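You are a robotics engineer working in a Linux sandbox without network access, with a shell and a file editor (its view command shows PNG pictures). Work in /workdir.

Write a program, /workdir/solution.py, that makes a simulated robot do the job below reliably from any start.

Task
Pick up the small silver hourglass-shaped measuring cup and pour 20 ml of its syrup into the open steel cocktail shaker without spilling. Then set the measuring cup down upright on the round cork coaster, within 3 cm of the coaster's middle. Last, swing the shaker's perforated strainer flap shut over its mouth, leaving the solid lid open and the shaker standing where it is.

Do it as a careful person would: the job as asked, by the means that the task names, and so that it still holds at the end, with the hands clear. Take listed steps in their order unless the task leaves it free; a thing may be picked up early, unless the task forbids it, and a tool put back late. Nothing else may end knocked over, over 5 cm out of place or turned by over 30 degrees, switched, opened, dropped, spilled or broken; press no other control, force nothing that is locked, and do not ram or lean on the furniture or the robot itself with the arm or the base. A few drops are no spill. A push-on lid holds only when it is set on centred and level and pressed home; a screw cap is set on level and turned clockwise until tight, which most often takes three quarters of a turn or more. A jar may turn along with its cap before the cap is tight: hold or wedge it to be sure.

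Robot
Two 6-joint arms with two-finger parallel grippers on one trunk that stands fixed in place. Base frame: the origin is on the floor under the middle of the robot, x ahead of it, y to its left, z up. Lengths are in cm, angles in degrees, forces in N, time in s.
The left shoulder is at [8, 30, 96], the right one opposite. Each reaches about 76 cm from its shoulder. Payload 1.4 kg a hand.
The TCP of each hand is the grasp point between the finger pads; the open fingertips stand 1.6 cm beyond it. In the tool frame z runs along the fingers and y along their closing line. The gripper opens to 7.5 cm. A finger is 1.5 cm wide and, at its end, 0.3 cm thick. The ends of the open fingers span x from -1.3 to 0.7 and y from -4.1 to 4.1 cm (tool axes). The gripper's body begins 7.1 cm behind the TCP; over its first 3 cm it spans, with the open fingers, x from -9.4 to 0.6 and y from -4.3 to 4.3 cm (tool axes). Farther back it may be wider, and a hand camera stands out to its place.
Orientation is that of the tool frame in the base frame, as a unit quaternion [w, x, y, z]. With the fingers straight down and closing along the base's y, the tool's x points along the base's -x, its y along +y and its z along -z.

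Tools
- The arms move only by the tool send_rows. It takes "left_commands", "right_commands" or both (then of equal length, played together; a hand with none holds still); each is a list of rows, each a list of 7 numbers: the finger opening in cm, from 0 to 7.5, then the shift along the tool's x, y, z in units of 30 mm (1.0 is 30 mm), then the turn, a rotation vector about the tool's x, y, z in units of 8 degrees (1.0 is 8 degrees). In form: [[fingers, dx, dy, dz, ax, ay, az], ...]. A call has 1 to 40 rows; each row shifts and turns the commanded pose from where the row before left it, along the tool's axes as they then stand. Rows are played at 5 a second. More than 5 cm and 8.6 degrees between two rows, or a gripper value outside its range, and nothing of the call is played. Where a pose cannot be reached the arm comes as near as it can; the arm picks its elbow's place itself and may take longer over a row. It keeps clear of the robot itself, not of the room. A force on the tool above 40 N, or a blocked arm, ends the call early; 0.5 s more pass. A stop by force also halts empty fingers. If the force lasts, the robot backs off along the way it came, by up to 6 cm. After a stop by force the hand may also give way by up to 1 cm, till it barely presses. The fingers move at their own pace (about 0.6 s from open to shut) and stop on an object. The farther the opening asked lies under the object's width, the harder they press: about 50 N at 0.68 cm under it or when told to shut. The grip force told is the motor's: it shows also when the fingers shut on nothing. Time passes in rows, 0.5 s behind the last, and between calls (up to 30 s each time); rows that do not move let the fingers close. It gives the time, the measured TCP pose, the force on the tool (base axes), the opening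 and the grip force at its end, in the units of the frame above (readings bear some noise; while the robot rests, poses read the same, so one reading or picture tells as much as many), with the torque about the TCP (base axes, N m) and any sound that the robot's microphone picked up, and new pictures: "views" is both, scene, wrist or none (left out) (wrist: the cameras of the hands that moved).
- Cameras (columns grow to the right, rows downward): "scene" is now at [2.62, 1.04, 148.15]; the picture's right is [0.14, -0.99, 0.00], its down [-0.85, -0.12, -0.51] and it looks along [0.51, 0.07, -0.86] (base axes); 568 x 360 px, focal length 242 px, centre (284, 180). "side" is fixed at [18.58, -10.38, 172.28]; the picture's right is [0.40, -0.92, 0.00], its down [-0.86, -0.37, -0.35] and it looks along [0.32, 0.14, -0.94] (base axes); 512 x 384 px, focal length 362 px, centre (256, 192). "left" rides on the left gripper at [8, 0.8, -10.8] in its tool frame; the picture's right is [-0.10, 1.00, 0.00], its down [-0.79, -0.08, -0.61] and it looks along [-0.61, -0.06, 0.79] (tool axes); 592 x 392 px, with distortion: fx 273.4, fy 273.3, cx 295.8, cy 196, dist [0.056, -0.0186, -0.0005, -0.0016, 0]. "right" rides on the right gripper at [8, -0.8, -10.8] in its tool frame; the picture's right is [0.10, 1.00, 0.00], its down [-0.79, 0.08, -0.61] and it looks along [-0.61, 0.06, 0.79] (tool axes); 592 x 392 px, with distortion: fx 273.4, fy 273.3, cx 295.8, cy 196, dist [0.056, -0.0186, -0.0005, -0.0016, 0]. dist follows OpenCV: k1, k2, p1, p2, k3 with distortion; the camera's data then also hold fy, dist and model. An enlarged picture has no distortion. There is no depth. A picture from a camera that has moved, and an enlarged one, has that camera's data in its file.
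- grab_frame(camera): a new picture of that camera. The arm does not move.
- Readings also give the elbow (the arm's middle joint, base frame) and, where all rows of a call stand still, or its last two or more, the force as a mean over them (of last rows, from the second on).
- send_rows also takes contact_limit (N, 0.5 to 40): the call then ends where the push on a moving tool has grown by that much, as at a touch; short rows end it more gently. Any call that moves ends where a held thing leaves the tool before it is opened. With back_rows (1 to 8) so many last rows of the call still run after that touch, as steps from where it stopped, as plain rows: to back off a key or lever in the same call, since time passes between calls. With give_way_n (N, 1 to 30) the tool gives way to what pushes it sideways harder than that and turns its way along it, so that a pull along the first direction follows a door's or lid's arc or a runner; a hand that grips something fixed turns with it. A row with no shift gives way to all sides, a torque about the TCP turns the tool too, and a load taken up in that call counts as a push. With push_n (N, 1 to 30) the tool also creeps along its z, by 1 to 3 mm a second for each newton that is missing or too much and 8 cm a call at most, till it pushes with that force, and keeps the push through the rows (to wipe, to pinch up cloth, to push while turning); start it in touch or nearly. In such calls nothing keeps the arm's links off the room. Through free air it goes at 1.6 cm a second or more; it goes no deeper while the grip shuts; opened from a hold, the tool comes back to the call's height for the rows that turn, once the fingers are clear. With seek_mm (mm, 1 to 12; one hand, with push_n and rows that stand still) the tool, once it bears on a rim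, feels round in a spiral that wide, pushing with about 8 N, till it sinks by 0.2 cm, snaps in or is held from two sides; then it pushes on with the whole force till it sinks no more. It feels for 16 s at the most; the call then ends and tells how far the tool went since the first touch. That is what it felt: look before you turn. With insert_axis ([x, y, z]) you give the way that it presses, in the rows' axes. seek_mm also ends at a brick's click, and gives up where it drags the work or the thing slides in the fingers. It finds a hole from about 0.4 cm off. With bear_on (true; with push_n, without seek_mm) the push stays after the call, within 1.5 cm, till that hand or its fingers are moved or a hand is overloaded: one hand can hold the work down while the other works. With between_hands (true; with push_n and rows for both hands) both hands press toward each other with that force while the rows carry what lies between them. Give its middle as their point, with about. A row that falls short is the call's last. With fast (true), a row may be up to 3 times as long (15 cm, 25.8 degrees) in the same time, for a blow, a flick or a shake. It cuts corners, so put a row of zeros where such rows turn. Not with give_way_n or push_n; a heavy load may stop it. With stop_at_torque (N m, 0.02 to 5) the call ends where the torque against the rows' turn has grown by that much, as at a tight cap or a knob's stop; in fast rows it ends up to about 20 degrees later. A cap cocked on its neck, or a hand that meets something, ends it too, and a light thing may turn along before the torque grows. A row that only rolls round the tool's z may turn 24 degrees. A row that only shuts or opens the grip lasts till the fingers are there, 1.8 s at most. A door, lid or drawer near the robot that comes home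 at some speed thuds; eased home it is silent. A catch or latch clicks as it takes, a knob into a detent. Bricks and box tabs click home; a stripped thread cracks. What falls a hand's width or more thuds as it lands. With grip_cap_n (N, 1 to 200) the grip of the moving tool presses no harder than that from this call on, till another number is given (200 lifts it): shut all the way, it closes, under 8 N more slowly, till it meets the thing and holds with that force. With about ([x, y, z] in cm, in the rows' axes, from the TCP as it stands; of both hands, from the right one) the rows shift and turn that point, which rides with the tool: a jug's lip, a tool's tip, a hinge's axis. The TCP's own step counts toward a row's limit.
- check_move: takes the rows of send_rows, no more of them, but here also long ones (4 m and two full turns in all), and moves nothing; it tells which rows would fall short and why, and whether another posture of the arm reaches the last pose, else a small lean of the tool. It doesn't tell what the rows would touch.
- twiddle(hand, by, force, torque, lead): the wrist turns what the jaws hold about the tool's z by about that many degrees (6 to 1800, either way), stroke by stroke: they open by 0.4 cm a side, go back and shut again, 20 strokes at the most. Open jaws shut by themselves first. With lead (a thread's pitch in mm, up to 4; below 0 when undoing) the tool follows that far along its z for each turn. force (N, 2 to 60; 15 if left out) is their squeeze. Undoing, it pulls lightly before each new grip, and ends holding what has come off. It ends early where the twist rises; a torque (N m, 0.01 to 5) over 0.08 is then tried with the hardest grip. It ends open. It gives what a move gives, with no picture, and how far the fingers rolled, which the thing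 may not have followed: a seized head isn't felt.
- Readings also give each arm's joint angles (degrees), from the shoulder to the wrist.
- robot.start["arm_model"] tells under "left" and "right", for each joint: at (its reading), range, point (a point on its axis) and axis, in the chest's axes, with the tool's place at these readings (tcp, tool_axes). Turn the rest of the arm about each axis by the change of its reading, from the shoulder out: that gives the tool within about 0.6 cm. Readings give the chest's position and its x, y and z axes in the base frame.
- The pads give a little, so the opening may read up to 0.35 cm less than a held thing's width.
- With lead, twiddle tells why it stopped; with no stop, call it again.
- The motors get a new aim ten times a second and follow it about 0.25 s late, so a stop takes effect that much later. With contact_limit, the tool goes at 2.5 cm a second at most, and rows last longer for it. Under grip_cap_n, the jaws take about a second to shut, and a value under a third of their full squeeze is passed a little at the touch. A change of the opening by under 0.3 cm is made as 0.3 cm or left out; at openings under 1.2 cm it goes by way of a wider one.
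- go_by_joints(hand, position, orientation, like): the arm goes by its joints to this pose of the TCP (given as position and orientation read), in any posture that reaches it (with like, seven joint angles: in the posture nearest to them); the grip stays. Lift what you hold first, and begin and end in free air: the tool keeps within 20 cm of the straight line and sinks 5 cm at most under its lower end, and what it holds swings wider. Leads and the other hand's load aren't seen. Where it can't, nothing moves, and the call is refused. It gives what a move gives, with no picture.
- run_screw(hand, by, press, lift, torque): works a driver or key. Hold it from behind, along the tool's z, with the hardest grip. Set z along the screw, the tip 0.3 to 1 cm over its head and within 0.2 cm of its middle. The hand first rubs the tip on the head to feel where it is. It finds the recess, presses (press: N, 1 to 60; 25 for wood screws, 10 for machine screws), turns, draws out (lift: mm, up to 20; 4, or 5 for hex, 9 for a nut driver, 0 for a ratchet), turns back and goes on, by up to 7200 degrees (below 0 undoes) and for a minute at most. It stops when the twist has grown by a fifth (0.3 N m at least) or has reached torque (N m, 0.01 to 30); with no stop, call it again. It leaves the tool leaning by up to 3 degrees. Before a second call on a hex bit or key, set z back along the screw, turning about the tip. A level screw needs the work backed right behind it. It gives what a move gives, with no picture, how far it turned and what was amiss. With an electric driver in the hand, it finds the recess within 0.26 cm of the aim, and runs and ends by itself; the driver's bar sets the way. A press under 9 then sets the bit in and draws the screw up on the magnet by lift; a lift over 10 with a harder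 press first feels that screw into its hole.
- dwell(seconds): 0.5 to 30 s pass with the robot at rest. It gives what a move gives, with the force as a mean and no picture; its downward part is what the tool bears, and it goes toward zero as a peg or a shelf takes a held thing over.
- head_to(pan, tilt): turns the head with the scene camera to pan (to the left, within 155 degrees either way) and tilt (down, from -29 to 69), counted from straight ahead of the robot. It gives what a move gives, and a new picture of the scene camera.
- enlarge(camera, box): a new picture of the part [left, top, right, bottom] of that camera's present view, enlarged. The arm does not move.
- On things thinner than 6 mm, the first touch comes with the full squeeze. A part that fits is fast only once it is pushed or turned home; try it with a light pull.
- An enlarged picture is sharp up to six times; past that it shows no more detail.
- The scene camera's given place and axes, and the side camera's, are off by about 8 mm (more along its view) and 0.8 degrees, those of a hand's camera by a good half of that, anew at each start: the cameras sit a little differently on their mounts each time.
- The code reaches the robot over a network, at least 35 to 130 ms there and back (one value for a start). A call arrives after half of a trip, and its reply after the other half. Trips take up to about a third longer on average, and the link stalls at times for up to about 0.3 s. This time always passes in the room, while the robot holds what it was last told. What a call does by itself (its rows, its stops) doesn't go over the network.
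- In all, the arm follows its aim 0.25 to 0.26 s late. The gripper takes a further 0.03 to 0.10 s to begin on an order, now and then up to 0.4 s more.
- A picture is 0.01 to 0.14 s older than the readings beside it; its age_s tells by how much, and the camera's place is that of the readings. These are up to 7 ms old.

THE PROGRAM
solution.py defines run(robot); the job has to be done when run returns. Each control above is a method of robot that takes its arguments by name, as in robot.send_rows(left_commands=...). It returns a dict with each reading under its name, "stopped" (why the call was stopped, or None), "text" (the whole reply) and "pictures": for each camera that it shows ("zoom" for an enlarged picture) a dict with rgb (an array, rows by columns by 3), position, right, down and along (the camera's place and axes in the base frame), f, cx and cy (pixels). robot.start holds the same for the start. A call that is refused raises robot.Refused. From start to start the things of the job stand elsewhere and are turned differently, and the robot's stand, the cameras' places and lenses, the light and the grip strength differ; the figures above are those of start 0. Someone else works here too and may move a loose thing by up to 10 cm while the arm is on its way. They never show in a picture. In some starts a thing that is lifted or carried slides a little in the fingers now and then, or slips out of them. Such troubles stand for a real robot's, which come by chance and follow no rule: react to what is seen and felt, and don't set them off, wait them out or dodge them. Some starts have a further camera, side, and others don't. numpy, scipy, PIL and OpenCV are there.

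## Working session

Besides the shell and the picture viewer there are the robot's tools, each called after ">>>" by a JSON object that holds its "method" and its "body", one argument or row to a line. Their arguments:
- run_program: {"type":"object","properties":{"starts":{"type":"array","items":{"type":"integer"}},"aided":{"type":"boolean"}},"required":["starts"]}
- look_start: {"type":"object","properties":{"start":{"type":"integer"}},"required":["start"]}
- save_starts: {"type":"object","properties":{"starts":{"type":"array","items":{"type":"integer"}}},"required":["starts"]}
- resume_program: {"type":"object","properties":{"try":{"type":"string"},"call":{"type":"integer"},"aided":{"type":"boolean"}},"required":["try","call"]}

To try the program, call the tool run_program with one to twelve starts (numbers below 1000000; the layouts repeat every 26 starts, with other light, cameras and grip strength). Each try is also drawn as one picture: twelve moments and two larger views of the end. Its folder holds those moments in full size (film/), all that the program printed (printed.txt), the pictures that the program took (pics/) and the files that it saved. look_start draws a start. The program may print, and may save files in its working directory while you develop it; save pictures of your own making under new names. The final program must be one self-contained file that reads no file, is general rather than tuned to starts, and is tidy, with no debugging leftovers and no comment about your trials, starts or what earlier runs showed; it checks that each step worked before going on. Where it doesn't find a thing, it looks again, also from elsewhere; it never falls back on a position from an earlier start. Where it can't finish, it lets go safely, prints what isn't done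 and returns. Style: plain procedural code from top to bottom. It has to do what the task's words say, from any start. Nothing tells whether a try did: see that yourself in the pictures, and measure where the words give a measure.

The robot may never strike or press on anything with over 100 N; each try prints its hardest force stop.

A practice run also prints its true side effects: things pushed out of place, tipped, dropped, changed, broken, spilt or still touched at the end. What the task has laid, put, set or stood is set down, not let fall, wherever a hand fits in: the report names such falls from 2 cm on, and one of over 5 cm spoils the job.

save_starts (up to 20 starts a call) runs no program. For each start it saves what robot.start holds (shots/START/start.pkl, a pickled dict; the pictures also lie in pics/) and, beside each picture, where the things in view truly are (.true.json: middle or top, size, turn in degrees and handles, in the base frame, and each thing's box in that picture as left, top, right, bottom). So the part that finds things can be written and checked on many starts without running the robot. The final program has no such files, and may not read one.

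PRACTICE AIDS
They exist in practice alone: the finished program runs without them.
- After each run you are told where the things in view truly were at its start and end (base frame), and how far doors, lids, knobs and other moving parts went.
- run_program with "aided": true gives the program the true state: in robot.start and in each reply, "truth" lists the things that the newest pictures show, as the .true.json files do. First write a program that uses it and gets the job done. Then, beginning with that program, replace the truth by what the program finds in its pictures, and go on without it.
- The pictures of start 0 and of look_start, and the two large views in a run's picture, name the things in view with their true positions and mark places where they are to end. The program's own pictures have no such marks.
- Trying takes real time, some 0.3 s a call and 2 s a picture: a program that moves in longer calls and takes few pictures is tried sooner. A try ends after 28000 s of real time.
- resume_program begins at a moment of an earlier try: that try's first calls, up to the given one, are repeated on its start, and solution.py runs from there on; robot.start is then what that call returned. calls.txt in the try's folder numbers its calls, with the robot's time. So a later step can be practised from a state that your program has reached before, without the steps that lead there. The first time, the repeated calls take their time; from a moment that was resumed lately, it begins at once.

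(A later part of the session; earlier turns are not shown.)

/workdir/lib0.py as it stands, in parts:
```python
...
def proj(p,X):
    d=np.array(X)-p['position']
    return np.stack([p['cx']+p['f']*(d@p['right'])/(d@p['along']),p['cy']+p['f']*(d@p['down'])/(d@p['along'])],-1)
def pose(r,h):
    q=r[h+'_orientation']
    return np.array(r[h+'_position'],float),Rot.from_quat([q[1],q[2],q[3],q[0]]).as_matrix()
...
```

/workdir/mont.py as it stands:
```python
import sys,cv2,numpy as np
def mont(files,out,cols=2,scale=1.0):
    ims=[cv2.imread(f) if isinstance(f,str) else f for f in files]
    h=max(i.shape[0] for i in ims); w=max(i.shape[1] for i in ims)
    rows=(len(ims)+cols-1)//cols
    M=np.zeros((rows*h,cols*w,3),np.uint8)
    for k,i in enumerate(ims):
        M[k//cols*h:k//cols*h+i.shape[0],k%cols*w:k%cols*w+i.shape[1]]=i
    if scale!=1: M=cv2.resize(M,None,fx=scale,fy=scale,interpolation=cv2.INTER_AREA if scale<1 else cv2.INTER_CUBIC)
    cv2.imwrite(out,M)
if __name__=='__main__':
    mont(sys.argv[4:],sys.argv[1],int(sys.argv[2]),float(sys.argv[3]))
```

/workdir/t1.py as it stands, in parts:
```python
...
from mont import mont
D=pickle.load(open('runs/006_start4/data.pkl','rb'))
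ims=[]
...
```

View /workdir/v/a.png

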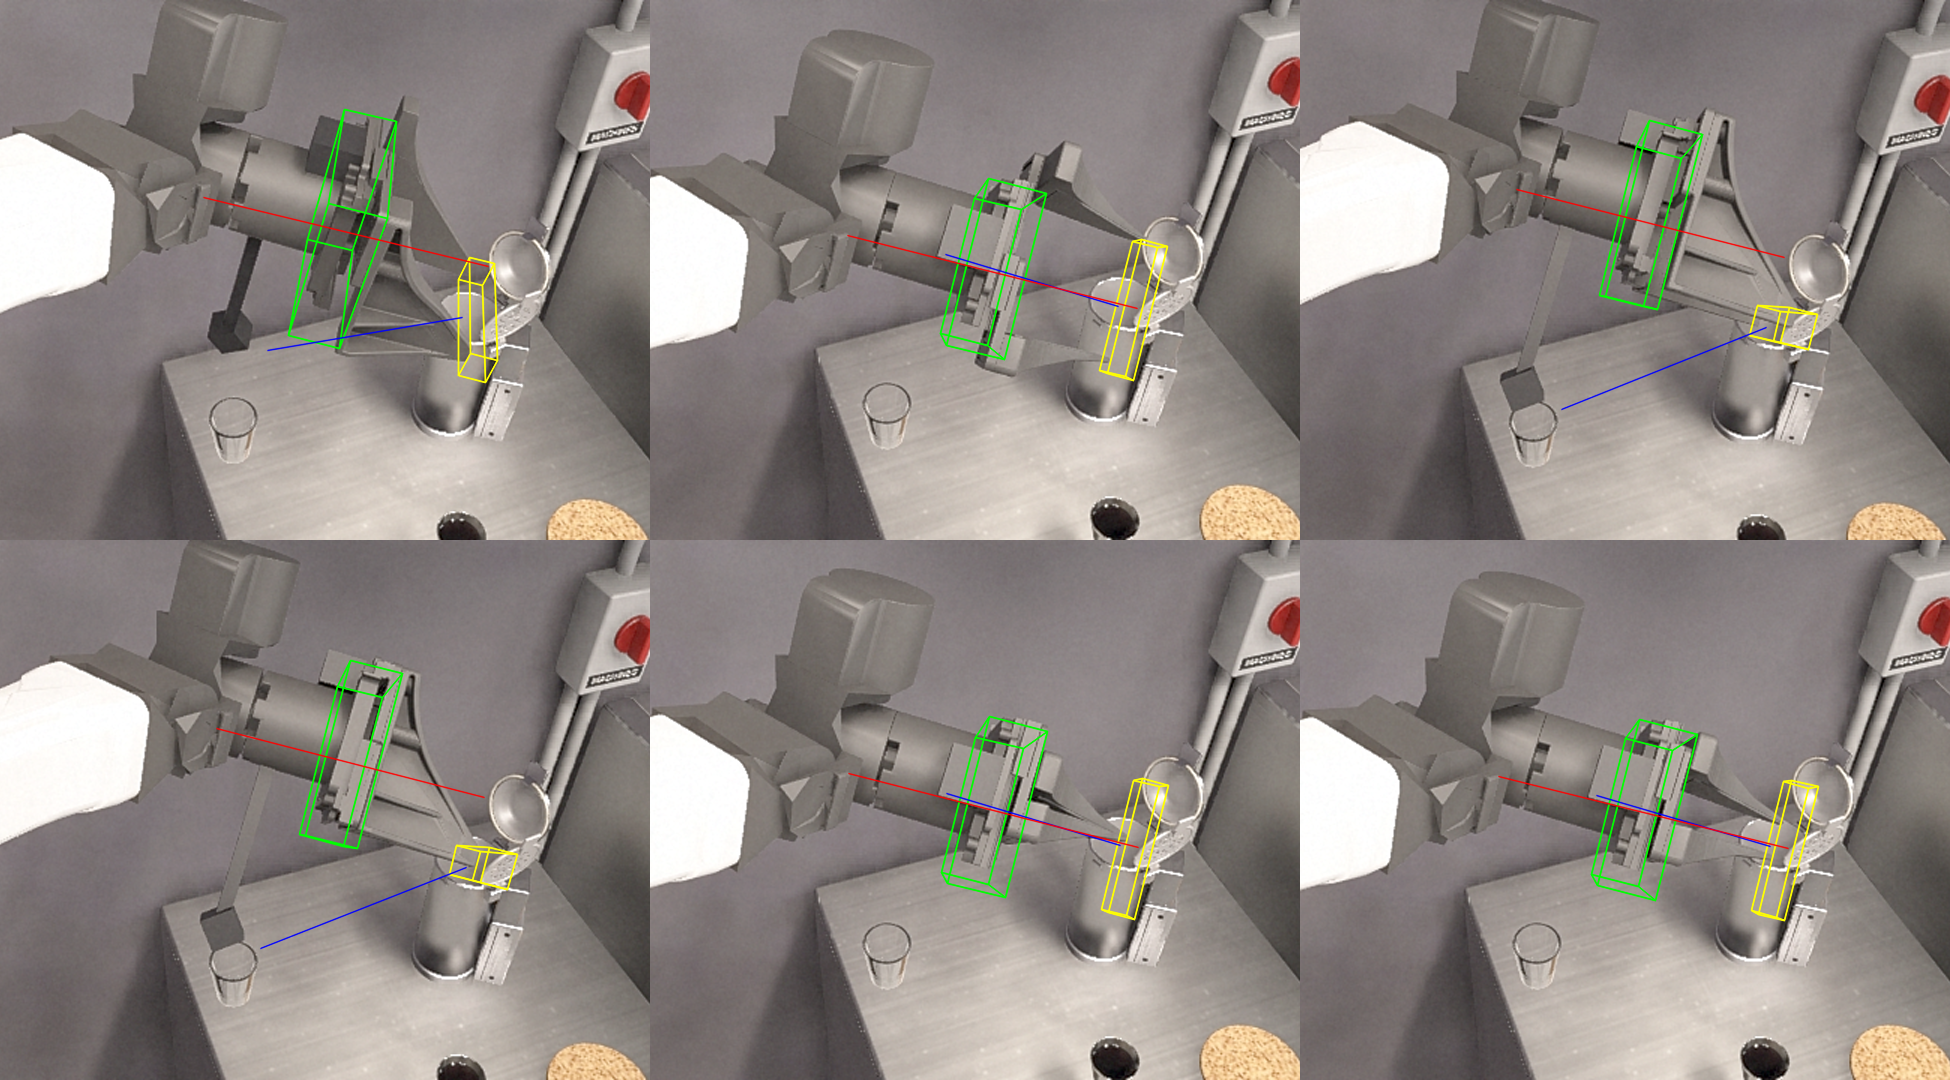

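View /workdir/v/b.png

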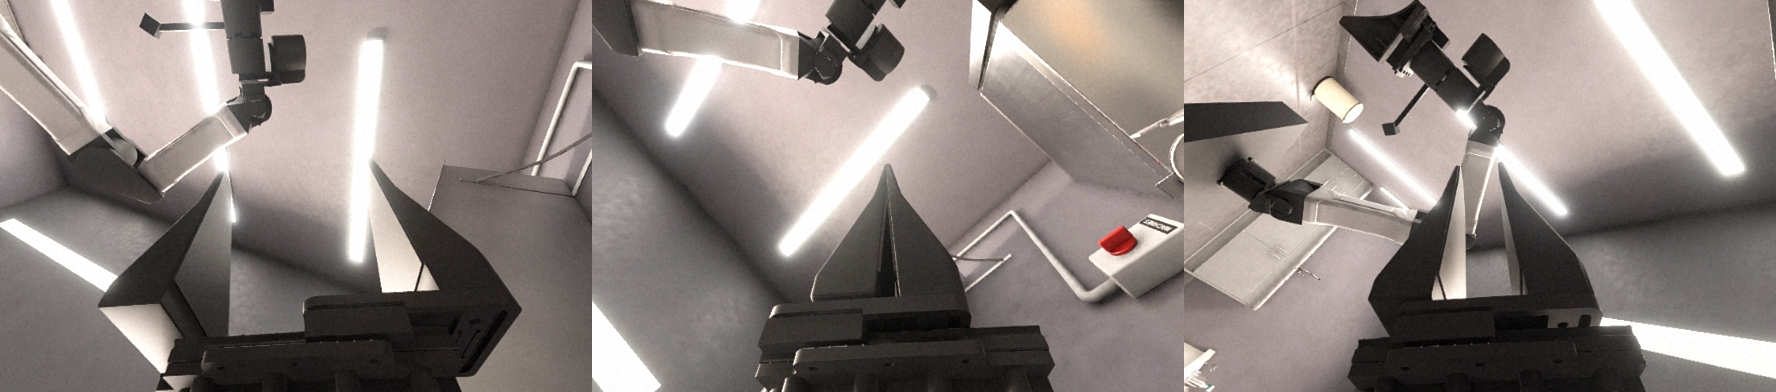

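```bash
cd /workdir
cat > vis.py <<'E'
import numpy as np, cv2
from scipy.spatial.transform import Rotation as Rot
from scipy.ndimage import map_coordinates
UP=np.array([0,0,1.])
def unit(v): return v/np.linalg.norm(v,axis=-1,keepdims=True)
def rv(v): return Rot.from_rotvec(np.radians(v)).as_matrix()
def project(pic,X):
    d=np.asarray(X)-pic['position']
    z=np.maximum(d@pic['along'],1e-3)
    x,y=d@pic['right']/z,d@pic['down']/z
    if 'dist' in pic:
        r2=np.minimum(x*x+y*y,2.5); k=1+pic['dist'][0]*r2+pic['dist'][1]*r2*r2
        x,y=x*k,y*k
    return np.stack([pic['cx']+pic['f']*x,pic['cy']+pic['f']*y],-1)
def gray(pic):
    return np.sqrt(pic['rgb'].astype(np.float32).mean(2)+6)
def gradient(pic,sigma=0.9):
    key=('grad',sigma)
    if key not in pic:
        g=cv2.GaussianBlur(gray(pic),(0,0),sigma)
        gx,gy=cv2.Sobel(g,cv2.CV_32F,1,0)/8,cv2.Sobel(g,cv2.CV_32F,0,1)/8
        n=max(np.median(np.hypot(gx,gy)),0.02)
        pic[key]=gx/n,gy/n
    return pic[key]
def edge_field(pic,spread):
    key=('field',spread)
    if key not in pic:
        gx,gy=gradient(pic)
        m=gx*gx+gy*gy+25
        c,s=(cv2.GaussianBlur(a/m,(0,0),spread) for a in (gx*gx-gy*gy,2*gx*gy))
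        k=1/(np.hypot(c,s)+0.6/spread**0.5)
        pic[key]=np.pad(np.stack([c*k,s*k],-1),((1,1),(1,1),(0,0)))
    return pic[key]
def normals(pic,P,T):
    t=unit(project(pic,P+0.01*T)-project(pic,P)+1e-12)
    return np.stack([-t[...,1],t[...,0]],-1)
def edge_scores(pic,P,T,shifts,spread):
    F=edge_field(pic,spread)
    n=normals(pic,P+shifts.mean(0),T)
    w=np.stack([n[:,0]**2-n[:,1]**2,2*n[:,0]*n[:,1]],-1).astype(np.float32)
    u=np.rint(project(pic,P[None]+shifts[:,None])).astype(int)+1
    f=F[np.clip(u[...,1],0,F.shape[0]-1),np.clip(u[...,0],0,F.shape[1]-1)]
    return np.einsum('hpk,pk->h',f,w)/len(P)
def ring(centre,r,step,a=np.array([1.,0,0]),b=np.array([0,1.,0])):
    t=np.linspace(0,2*np.pi,max(8,int(2*np.pi*r/step)),endpoint=False)[:,None]
    return centre+r*(np.cos(t)*a+np.sin(t)*b),-np.sin(t)*a+np.cos(t)*b
def line(a,b,step):
    a,b=np.array(a,float),np.array(b,float)
    n=max(2,int(np.linalg.norm(b-a)/step))
    return a+(np.arange(n)[:,None]+.5)/n*(b-a),np.tile(unit(b-a),(n,1))
def cone_sides(z0,r0,z1,r1,eye,step):
    k=(r1-r0)/(z1-z0); c=(r0+k*(eye[2]-z0))/np.hypot(*eye[:2])
    if abs(c)>=1: return []
    out=[]
    for s in(-1,1):
        a=np.arctan2(eye[1],eye[0])+s*np.arccos(c); d=np.array([np.cos(a),np.sin(a),0])
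        out.append(line(r0*d+z0*UP,r1*d+z1*UP,step))
    return out
def visible(parts,eye,solid,far):
    P,T=(np.vstack(x) for x in zip(*parts))
    Q=P[:,None]+unit(eye-P)[:,None]*np.arange(0.15,far,0.15)[:,None]
    k=~solid(Q).any(1)
    return P[k],T[k]
JZ=[0,3.4,8.8];JR=[1.82,0.87,2.15]
def jigger_edges(eye,step=0.2,JZ=JZ,JR=JR):
    parts=[ring(JZ[0]*UP,JR[0],step),ring(JZ[2]*UP,JR[2],step)]
    parts+=cone_sides(JZ[0],JR[0],JZ[1]-.1,np.interp(JZ[1]-.1,JZ,JR),eye,step)+cone_sides(JZ[1]+.1,np.interp(JZ[1]+.1,JZ,JR),JZ[2],JR[2],eye,step)
    return visible(parts,eye,lambda Q:np.hypot(Q[...,0],Q[...,1])<np.interp(Q[...,2],JZ,JR,left=0,right=0)-0.02,9)
def placed(model,pic,p,R,**kw):
    P,T=model((pic['position']-p)@R,**kw)
    return P@R.T+p,T@R.T
def refine(pic,model,p,R,sig_p,sig_r,reaches=(6,4,3,2,2),hidden=None,pivot=4.4):
    gx,gy=gradient(pic)
    prior=1/np.maximum(np.r_[sig_p,sig_r],1e-4); total=np.zeros(6)
    H,W=gx.shape
    for reach in reaches:
        P,T=placed(model,pic,p,R)
        u=project(pic,P); k=(u>2).all(1)&(u<[W-3,H-3]).all(1)
        if hidden is not None: k&=~hidden(P)
        P,T,u=P[k],T[k],u[k]
        if len(P)<12: return p,R,0.
        n=normals(pic,P,T); t=np.arange(-reach,reach+.01,.25)
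        q=u[:,None]+n[:,None]*t[:,None]
        sx,sy=(map_coordinates(g,[q[...,1],q[...,0]],order=1,mode='nearest') for g in(gx,gy))
        e=np.maximum(np.abs(sx*n[:,:1]+sy*n[:,1:])-np.abs(sx*n[:,1:]-sy*n[:,:1]),0)
        peak=np.zeros_like(e); peak[:,1:-1]=e[:,1:-1]*((e[:,1:-1]>=e[:,:-2])&(e[:,1:-1]>e[:,2:]))
        s=peak/(peak+4)*np.exp(-.5*(t/reach*1.3)**2)
        j=s.argmax(1); d=t[j]; w=(lambda x:x*x/(x*x+9))(peak[np.arange(len(j)),j])
        c=p+R[:,2]*pivot
        moves=[np.tile(a,(len(P),1)) for a in np.eye(3)]+[np.radians(np.cross(a,P-c)) for a in np.eye(3)]
        Jm=np.stack([((project(pic,P+1e-3*m)-u)*n).sum(1)/1e-3 for m in moves],1)
        x=np.zeros(6)
        for _ in range(5):
            k=w/(1+((d-Jm@x)/(.35*reach))**2)**2*0.15
            x=np.linalg.solve(Jm.T@(Jm*k[:,None])+np.diag(prior**2),Jm.T@(k*d)-prior**2*total)
        total+=x; R=rv(x[3:])@R; p=c+x[:3]-R[:,2]*pivot
    return p,R,float(np.mean(w*(np.abs(d-Jm@x)<1.2)))
def grid(*axes): return np.stack(np.meshgrid(*axes,indexing='ij'),-1).reshape(-1,len(axes))
def draw(pic,sets,scale=2,gamma=.7):
    im=cv2.resize((255*(pic['rgb'][:,:,::-1]/255.)**gamma).astype(np.uint8),None,fx=scale,fy=scale,interpolation=cv2.INTER_CUBIC)
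    for P,c in sets:
        for u in (project(pic,P)+.5)*scale-.5:
            if abs(u).max()<1e4: cv2.circle(im,(int(u[0]*16),int(u[1]*16)),14,c,-1,cv2.LINE_AA,4)
    return im
def load(f):
    import json
    d={k:(np.array(v) if isinstance(v,list) else v) for k,v in json.load(open(f[:-4]+'.json')).items()}
    d['rgb']=cv2.imread(f)[:,:,::-1].copy(); return d
E
cat > t2.py <<'E'
from vis import *
from mont import mont
ims=[]
for n in ('003','007','012'):
    pic=load(f'runs/005_start4/pics/{n}_zoom.png')
    p=np.array([46.3,3,72.]);R=np.eye(3)
    P,T=placed(jigger_edges,pic,p,R)
    a=np.arange(-2.4,2.41,.2)
    S=grid(a,a,np.arange(-2,2.1,1))@np.array([pic['right'],pic['down'],pic['along']])
    sc=edge_scores(pic,P,T,S,2.5); k=sc.argmax()
    p2,R2,q=refine(pic,jigger_edges,p+S[k],R,[1,1,1],[4,4,.01])
    print(sc[k],S[k].round(2),(p2-p).round(2),np.degrees(R2[:2,2]).round(1),q)
    ims.append(draw(pic,[(placed(jigger_edges,pic,p2,R2)[0],(0,255,0))])[:,300:860])
mont(ims,'v/a.png',3)
E
python3 t2.py
```

```text
0.13238962 [ 1.9  -2.6   0.17] [ 1.82 -2.62 -0.07] [ 1.4 -0.8] 0.21284246764604778
0.36385533 [ 0.41 -1.19  1.32] [ 0.28 -0.95  1.37] [-0.6 -0.9] 0.638754678045198
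0.40516695 [-0.39 -0.58  1.35] [-0.22 -0.69  1.32] [-0.7 -0.5] 0.6246306865145617
```

View /workdir/v/a.png

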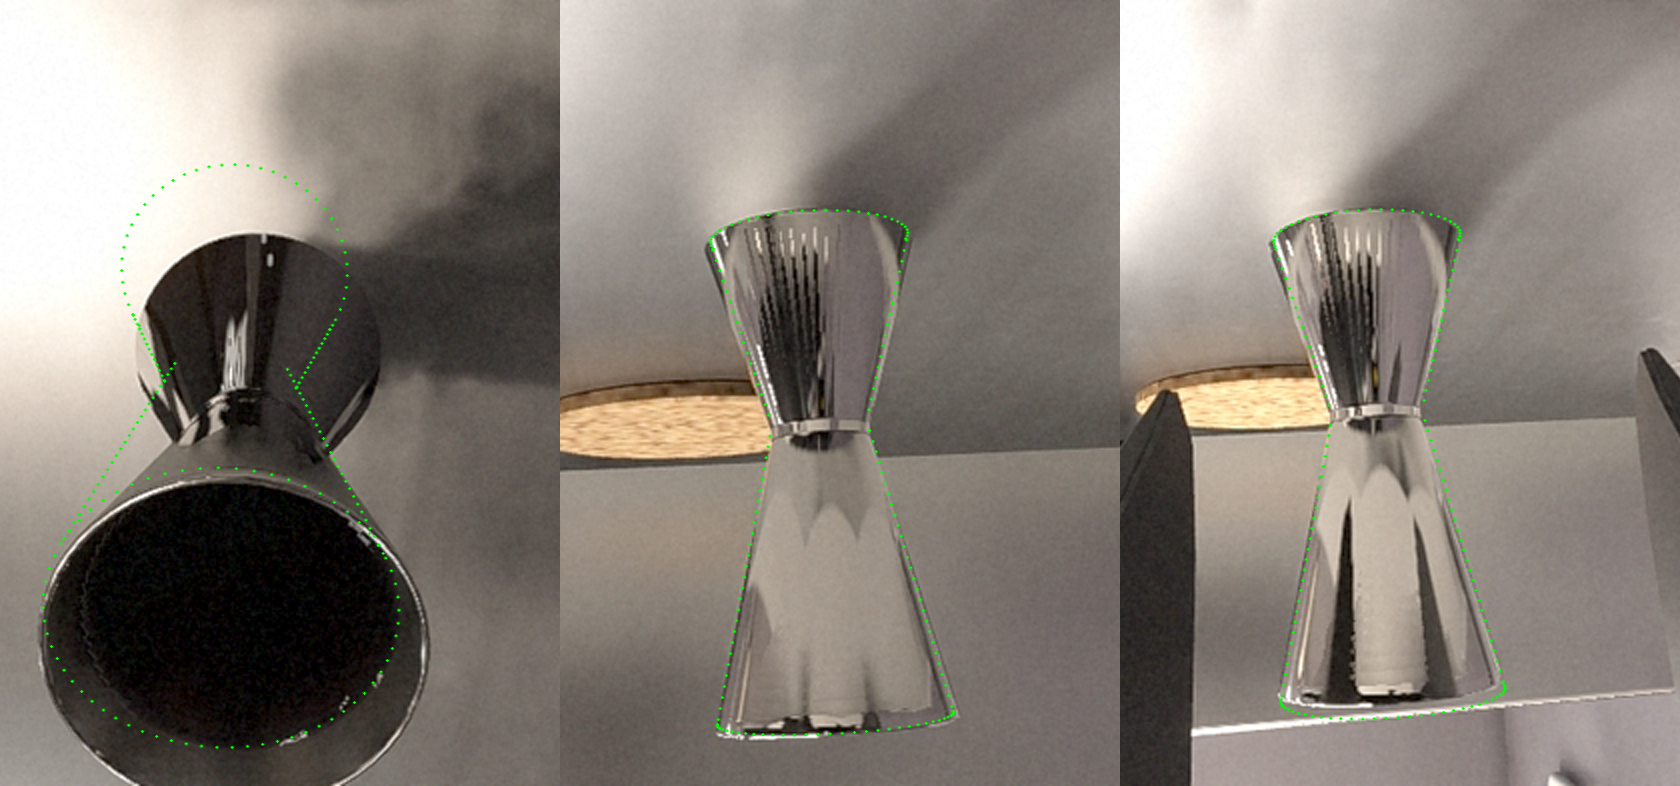

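```bash
cd /workdir; cat > t3.py <<'E'
from vis import *
from mont import mont
from scipy.optimize import least_squares
import pickle
# profile across side view, with rectification
for n,dp in (('007',[0.28,-.95,1.37]),('012',[-.22,-.69,1.32])):
    pic=load(f'runs/005_start4/pics/{n}_zoom.png')
im=cv2.imread('runs/005_start4/pics/012_zoom.png')
im=(255*(im/255.)**.7).astype(np.uint8)
def crop(x0,y0,w,h,s=8):
    c=cv2.resize(im[y0:y0+h,x0:x0+w],None,fx=s,fy=s,interpolation=cv2.INTER_CUBIC)
    for x in range(-(-x0//10)*10,x0+w,10):
        cv2.line(c,(int((x-x0+.5)*s),0),(int((x-x0+.5)*s),10),(0,255,0)); cv2.putText(c,str(x),(int((x-x0)*s)-10,22),0,.4,(0,255,0))
    for y in range(-(-y0//10)*10,y0+h,10):
        cv2.line(c,(0,int((y-y0+.5)*s)),(10,int((y-y0+.5)*s)),(0,255,0)); cv2.putText(c,str(y),(12,int((y-y0)*s)+8),0,.4,(0,255,0))
    return c
cv2.imwrite('v/a.png',np.vstack([crop(215,98,135,35),crop(215,192,135,28),crop(215,325,135,35)]))
E
python3 t3.py
```

```text
(no output)
```

View /workdir/v/a.png

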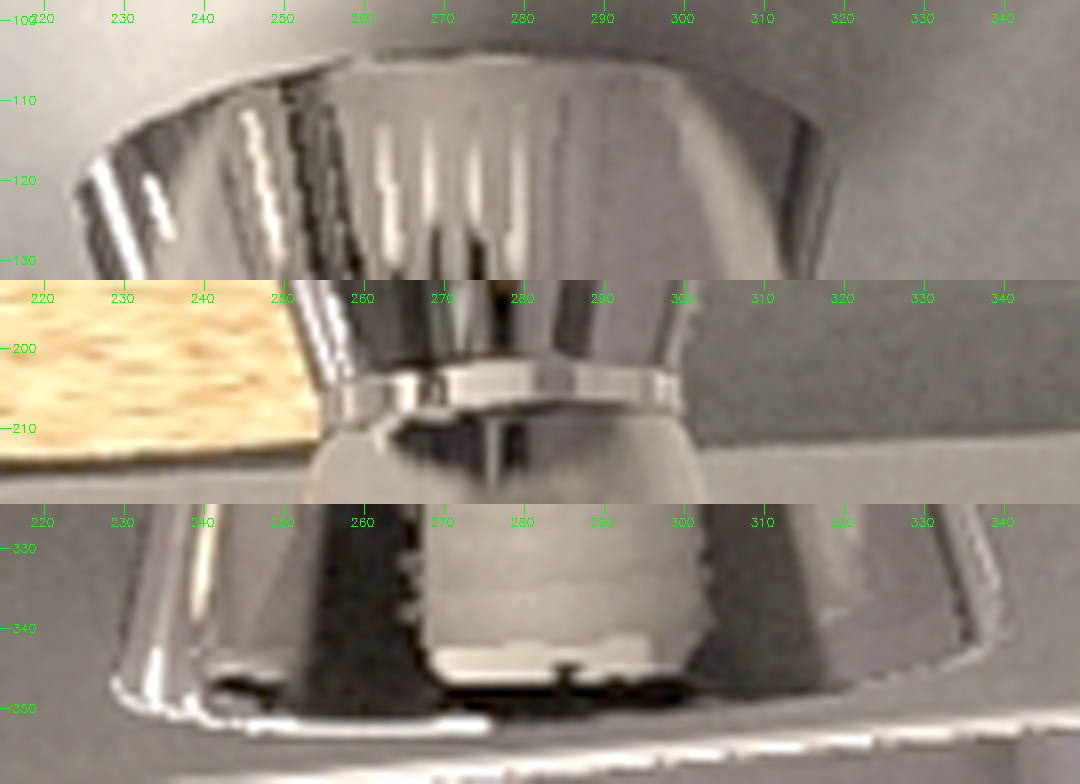

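```bash
cd /workdir; cat > t4.py <<'E'
from vis import *
from mont import mont
import pickle
ims=[]
for h in('left','right'):
    A=np.array([pickle.load(open(f'shots/{i}/start.pkl','rb'))['pictures'][h]['rgb'][:,:,::-1] for i in range(40)]).astype(float)
    ims.append((255*(A.mean(0)/255)**.7).astype(np.uint8))
for i in (1,2,3,7):
    ims.append((255*(pickle.load(open(f'shots/{i}/start.pkl','rb'))['pictures']['left']['rgb'][:,:,::-1]/255)**.7).astype(np.uint8))
mont(ims,'v/a.png',3,1)
E
python3 t4.py
```

```text
(no output)
```

View /workdir/v/a.png

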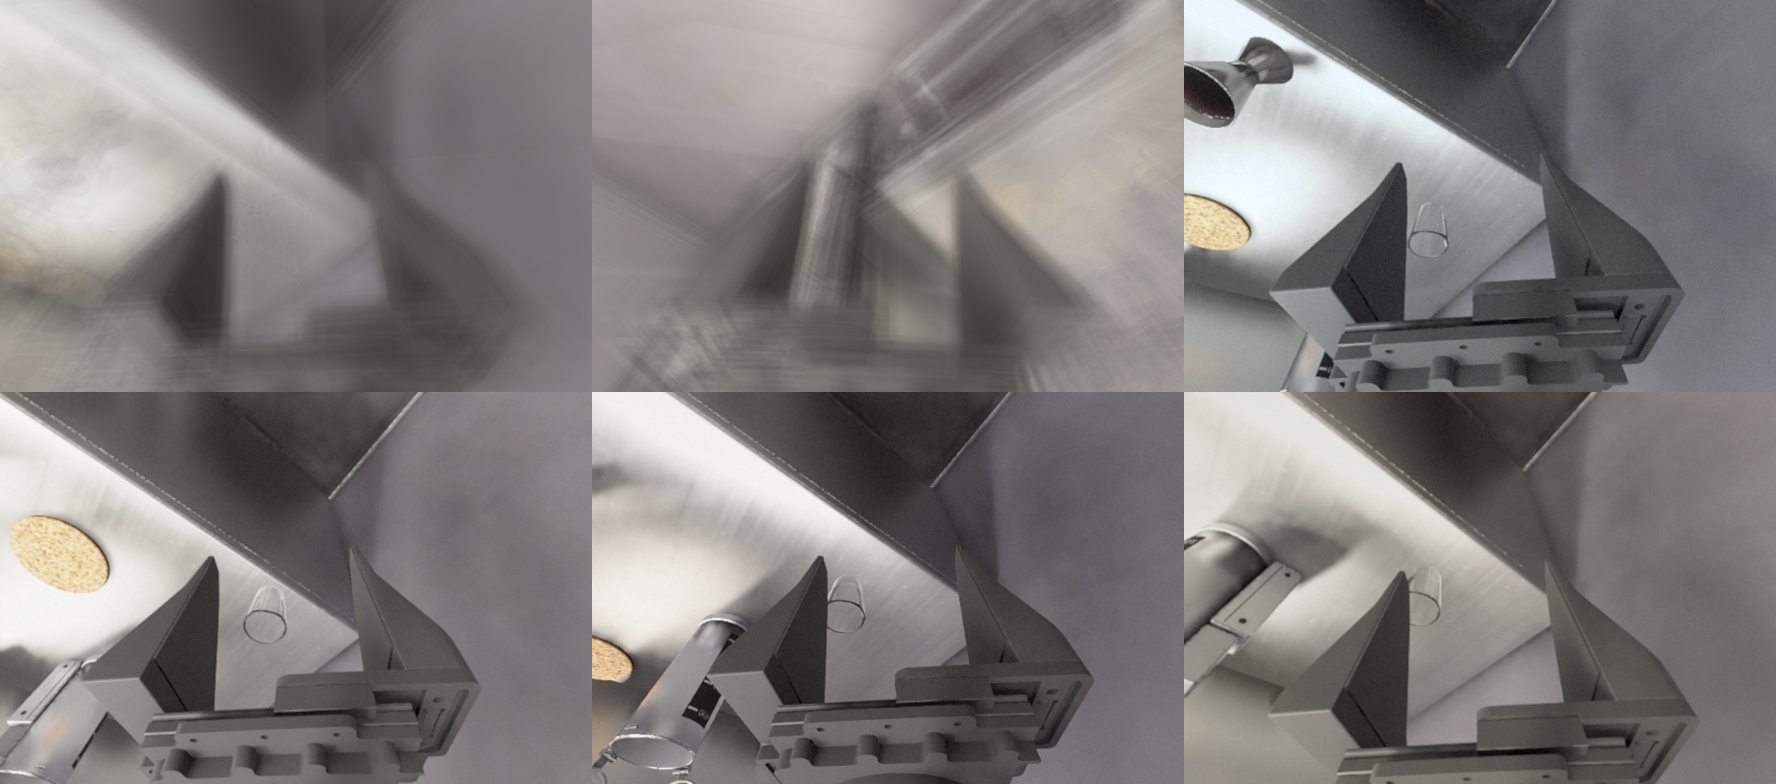

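```bash
cd /workdir; cat > t5.py <<'E'
from vis import *
from mont import mont
import pickle
def crop(im,x0,y0,w,h,s=4,st=20):
    c=cv2.resize(im[y0:y0+h,x0:x0+w],None,fx=s,fy=s,interpolation=cv2.INTER_CUBIC)
    for x in range(-(-x0//st)*st,x0+w,st):
        cv2.putText(c,str(x),(int((x-x0)*s)-10,12),0,.4,(0,200,0))
        for y in range(-(-y0//st)*st,y0+h,st):
            cv2.circle(c,(int((x-x0+.5)*s),int((y-y0+.5)*s)),1,(0,255,0),-1)
    for y in range(-(-y0//st)*st,y0+h,st):
        cv2.putText(c,str(y),(2,int((y-y0)*s)+8),0,.4,(0,200,0))
    return c
if __name__=='__main__':
    D=pickle.load(open('runs/006_start4/data.pkl','rb'))
    g=lambda i:(255*(D[i][0]['pictures']['left']['rgb'][:,:,::-1]/255.)**.55).astype(np.uint8)
    cv2.imwrite('v/a.png',np.vstack([crop(g(0),90,150,440,200),crop(g(3),90,150,440,200)]))
E
python3 t5.py
```

```text
(no output)
```

View /workdir/v/a.png

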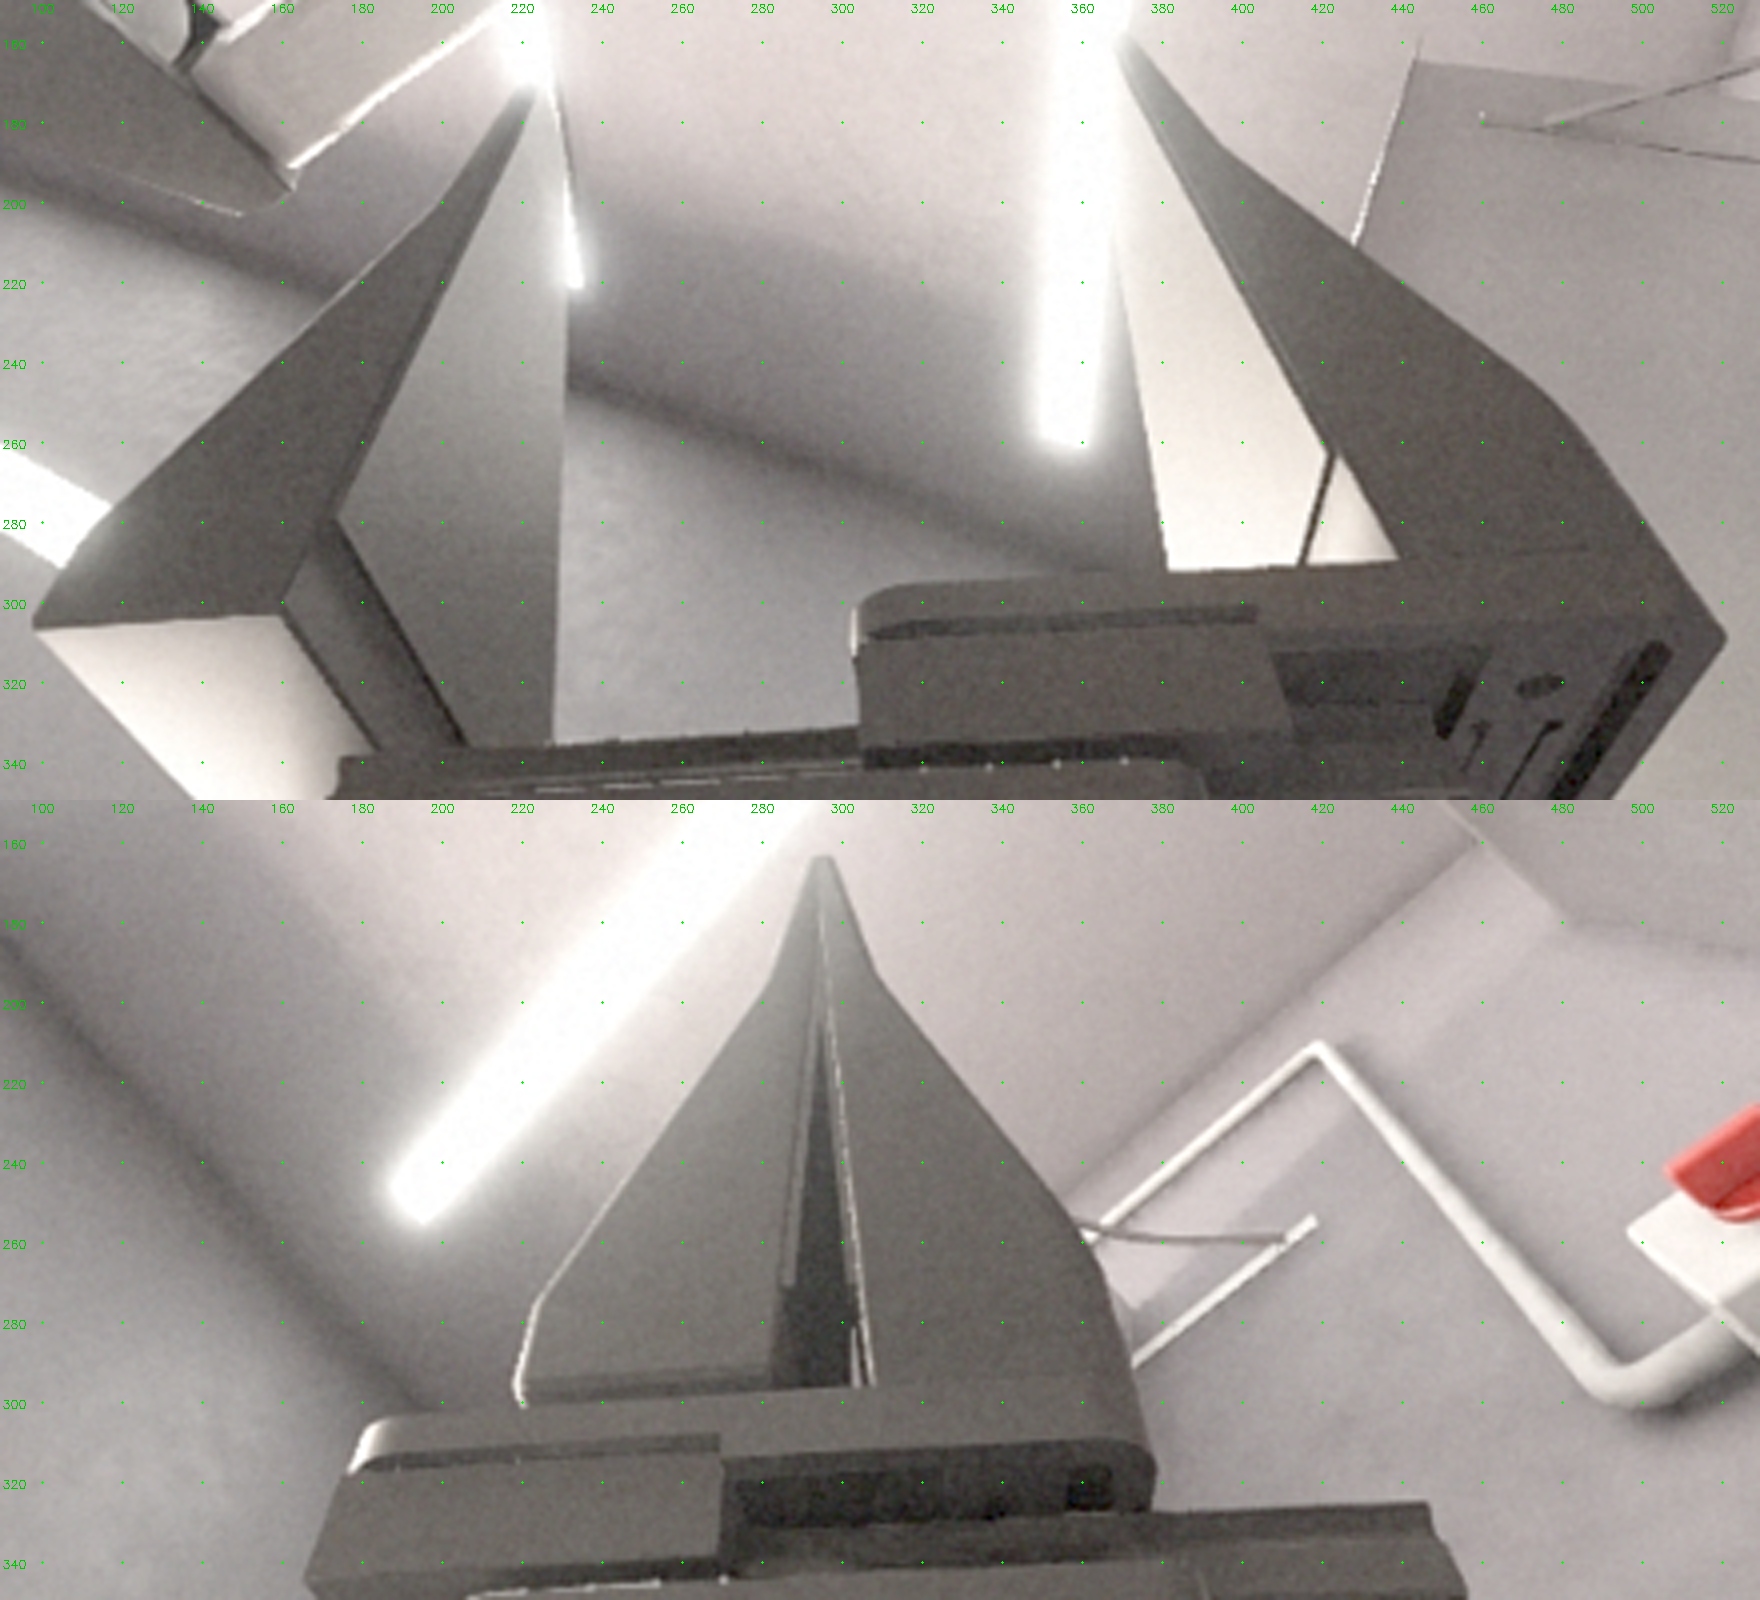

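```bash
cd /workdir; cat > t6.py <<'E'
from vis import *
from mont import mont
import pickle
from lib0 import pose
from scipy.optimize import least_squares
def in_tool(pic,r,h):
    p,R=pose(r,h); d={k:v for k,v in pic.items() if isinstance(k,str)}
    d['position']=(pic['position']-p)@R
    for k in('right','down','along'): d[k]=pic[k]@R
    return d
if __name__=='__main__':
  D=pickle.load(open('runs/006_start4/data.pkl','rb'))
  pic=in_tool(D[0][0]['pictures']['left'],D[0][0],'left')
  print({k:np.round(v,3) for k,v in pic.items() if k!='rgb'})
  C=[(-1,(221.5,171),(292.5,163.5)),(-1,(200,200),(281,196)),(-1,(114,279),(224,274)),(-1,(97.5,305),(218,297)),(-1,(173,278),(287,271)),
  (1,(372,157),(298,163.5)),(1,(396,187),(310,195)),(1,(478,248),(358,255)),(1,(521,308),(378,317)),(1,(303,303),(179,311)),(1,(423,263),(303,270))]
  for s,a,b in C:
    r=least_squares(lambda X:np.r_[project(pic,X+[0,s*3.75,0])-a,project(pic,X)-b],[0,0,-2.]); print(s,r.x.round(2),r.fun.round(1))
  for u,y in(((228,176),-3.8),((232,215),-3.85),((227.5,335),-4.0),((367,165),3.8),((368,212),3.85),((381.5,292),3.95),((206,336),-4.05)):
    r=least_squares(lambda X:project(pic,[X[0],y,X[1]])-u,[0,-2.]); print(u,y,r.x.round(2))
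E
python3 t6.py
```

```text
Traceback (most recent call last):
  File "/workdir/t6.py", line 14, in <module>
    print({k:np.round(v,3) for k,v in pic.items() if k!='rgb'})
             ~~~~~~~~^^^^^
numpy._core._exceptions._UFuncNoLoopError: ufunc 'multiply' did not contain a loop with signature matching types (dtype('<U6'), dtype('float64')) -> None
```

```bash
cd /workdir; sed -i "s/if k!='rgb'})/if k not in('rgb','model')})/" t6.py; python3 t6.py
```

```text
{'position': array([  7.967,   0.814, -10.819]), 'right': array([-0.098,  0.995, -0.001]), 'down': array([-0.787, -0.078, -0.612]), 'along': array([-0.609, -0.059,  0.791]), 'f': np.float64(273.4), 'cx': np.float64(295.8), 'cy': np.float64(196.0), 'fy': np.float64(273.3), 'dist': array([ 0.056, -0.019, -0.   , -0.002,  0.   ]), 'age_s': np.float64(0.023)}
-1 [ 0.64 -0.07  1.4 ] [-0.1 -0.8  0.1  0.8]
-1 [ 0.49 -0.6  -0.94] [ 0.1  1.2 -0.1 -1.2]
-1 [ 0.55 -2.34 -5.08] [ 0.1  1.5 -0.1 -1.5]
-1 [ 0.64 -2.29 -6.03] [ 0.   0.3 -0.  -0.3]
-1 [ 0.71 -0.18 -5.29] [ 0.   0.4 -0.  -0.4]
1 [0.69 0.22 1.35] [ 0.  0. -0. -0.]
1 [ 0.52  0.72 -1.12] [ 0.   0.6 -0.  -0.6]
1 [ 0.68  2.17 -4.82] [ 0.   0.1 -0.  -0.1]
1 [ 0.36  2.39 -6.7 ] [ 0.1  1.9 -0.1 -2. ]
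1 [ 0.49 -3.46 -6.31] [ 0.   0.1 -0.  -0.1]
1 [ 0.67  0.33 -5.27] [ 0.   0.1 -0.  -0.1]
(228, 176) -3.8 [-0.16  2.05]
(232, 215) -3.85 [-2.12  0.96]
(227.5, 335) -4.0 [-5.76 -4.02]
(367, 165) 3.8 [0.11 1.55]
(368, 212) 3.85 [-2.48  0.77]
(381.5, 292) 3.95 [-4.93 -2.66]
(206, 336) -4.05 [-3.31 -5.22]
```

```bash
cd /workdir; cat > t7.py <<'E'
from vis import *
from mont import mont
import pickle
from t6 import in_tool
SEG=np.array([
[.6,-3.9,1.3,.6,-4.33,-.85],[.6,-4.42,-1.15,.6,-6.0,-4.9],[.6,-5.9,-6.0,.6,-4.3,-6.0],[.6,-3.77,.8,.6,-3.95,-5.2],[-2.3,-3.85,.8,-5.5,-4,-3.7],[.3,-6.05,-6.05,-1.5,-6.05,-6.05],
[.6,3.9,1.3,.6,4.33,-.85],[.6,4.42,-1.15,.6,6.0,-4.9],[.6,.8,-6.0,.6,4.1,-6.0],[.6,3.77,.8,.6,3.98,-5.2],[-2.5,3.85,.7,-4.6,3.95,-2.3]])
def mk(SEG):
    def model(eye):
        return tuple(np.vstack(x) for x in zip(*[line(s[:3],s[3:],.15) for s in SEG]))
    return model
pics=[]
for i in range(40):
    s=pickle.load(open(f'shots/{i}/start.pkl','rb'))
    for h in('left','right'): pics.append(in_tool(s['pictures'][h],s,h))
a=np.arange(-.9,.91,.1)
poses=[]
model=mk(SEG)
for pic in pics:
    P,T=model(0); S=grid(a,a,np.arange(-.9,.91,.3))@np.array([pic['right'],pic['down'],pic['along']])
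    sc=edge_scores(pic,P,T,S,2.); k=sc.argmax()
    poses.append(refine(pic,model,S[k],np.eye(3),[.4]*3,[.3]*3,pivot=0))
    pic.pop(('field',2.))
for it in range(4):
    m=np.median([p for p,R,q in poses if q>.4],0); print('mean',m.round(3),np.std([p for p,R,q in poses if q>.4],0).round(2),np.percentile([q for p,R,q in poses],[0,5,25,50,100]).round(2))
    SEG=SEG+np.r_[m,m]; poses=[(p-m,R,q) for p,R,q in poses]
    for j,s in enumerate(SEG):
        A=[];b=[]
        for pic,(p,R,q) in zip(pics,poses):
            if q<.4: continue
            f=np.linspace(.05,.95,15)[:,None]; P=(s[:3]*(1-f)+s[3:]*f)@R.T+p; T=np.tile(unit(s[3:]-s[:3])@R.T,(15,1))
            u=project(pic,P);n=normals(pic,P,T);t=np.arange(-4,4.1,.25) if it<2 else np.arange(-2,2.1,.25);Q=u[:,None]+n[:,None]*t[:,None]
            gx,gy=gradient(pic); e=np.abs(sum(map_coordinates(g,[Q[...,1],Q[...,0]],order=1)*n[:,i:i+1] for i,g in enumerate((gx,gy))))
            k=e.max(1)>5; d=t[e.argmax(1)]
            J=np.stack([((project(pic,P+1e-3*m)-u)*n).sum(1)/1e-3 for m in np.eye(3)],1)
            A.append(np.hstack([J*(1-f),J*f])[k]);b.append(d[k])
        A=np.vstack(A);b=np.concatenate(b);x=np.zeros(6)
        for _ in range(5):
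            w=1/(1+(b-A@x)**2)/15; x=np.linalg.solve(A.T@(A*w[:,None])+np.eye(6)/.1**2,A.T@(w*b))
        SEG[j]+=x
        if it==3: print(j,len(b),np.median(abs(b-A@x)).round(2))
    model=mk(SEG)
    poses=[refine(pic,model,p,np.eye(3),[.4]*3,[.3]*3,pivot=0) for pic,(p,R,q) in zip(pics,poses)]
print(np.percentile([q for p,R,q in poses],[0,5,25,50,100]).round(2))
print(SEG.round(2).tolist())
o=np.argsort([q for p,R,q in poses])
mont([draw(pics[i],[(placed(model,pics[i],*poses[i][:2])[0],(0,255,0))],1)[120:] for i in list(o[:4])+list(o[-2:])],'v/a.png',3)
E
python3 t7.py
```

```text
mean [ 0.223  0.005 -0.484] [0.39 0.31 0.4 ] [0.34 0.38 0.5  0.58 0.75]
mean [ 0.028 -0.068  0.028] [0.41 0.29 0.47] [0.39 0.52 0.65 0.71 0.88]
mean [-0.009 -0.002 -0.004] [0.41 0.29 0.48] [0.38 0.53 0.65 0.71 0.9 ]
mean [-0.01   0.006 -0.021] [0.41 0.29 0.48] [0.35 0.54 0.65 0.71 0.92]
0 1088 0.24
1 953 0.29
2 1088 0.55
3 1152 0.23
4 986 0.34
5 651 1.21
6 929 0.24
7 1154 0.21
8 447 0.37
9 792 0.67
10 1020 0.26
[0.41 0.53 0.66 0.71 0.92]
[[0.79, -4.06, 0.83, 0.78, -4.45, -1.32], [0.72, -4.63, -1.57, 0.76, -6.14, -5.34], [0.91, -5.96, -6.51, 0.89, -4.36, -6.47], [0.77, -3.71, 0.31, 0.82, -4.05, -5.68], [-1.85, -3.87, 0.15, -5.17, -3.99, -4.25], [0.53, -6.25, -6.45, -1.26, -6.23, -6.51], [0.8, 3.92, 0.83, 0.71, 4.38, -1.31], [0.79, 4.41, -1.61, 0.83, 5.94, -5.38], [0.79, 0.74, -6.49, 0.79, 4.04, -6.47], [0.74, 3.56, 0.31, 1.03, 3.91, -5.68], [-2.13, 3.77, 0.12, -4.34, 3.84, -2.81]]
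```

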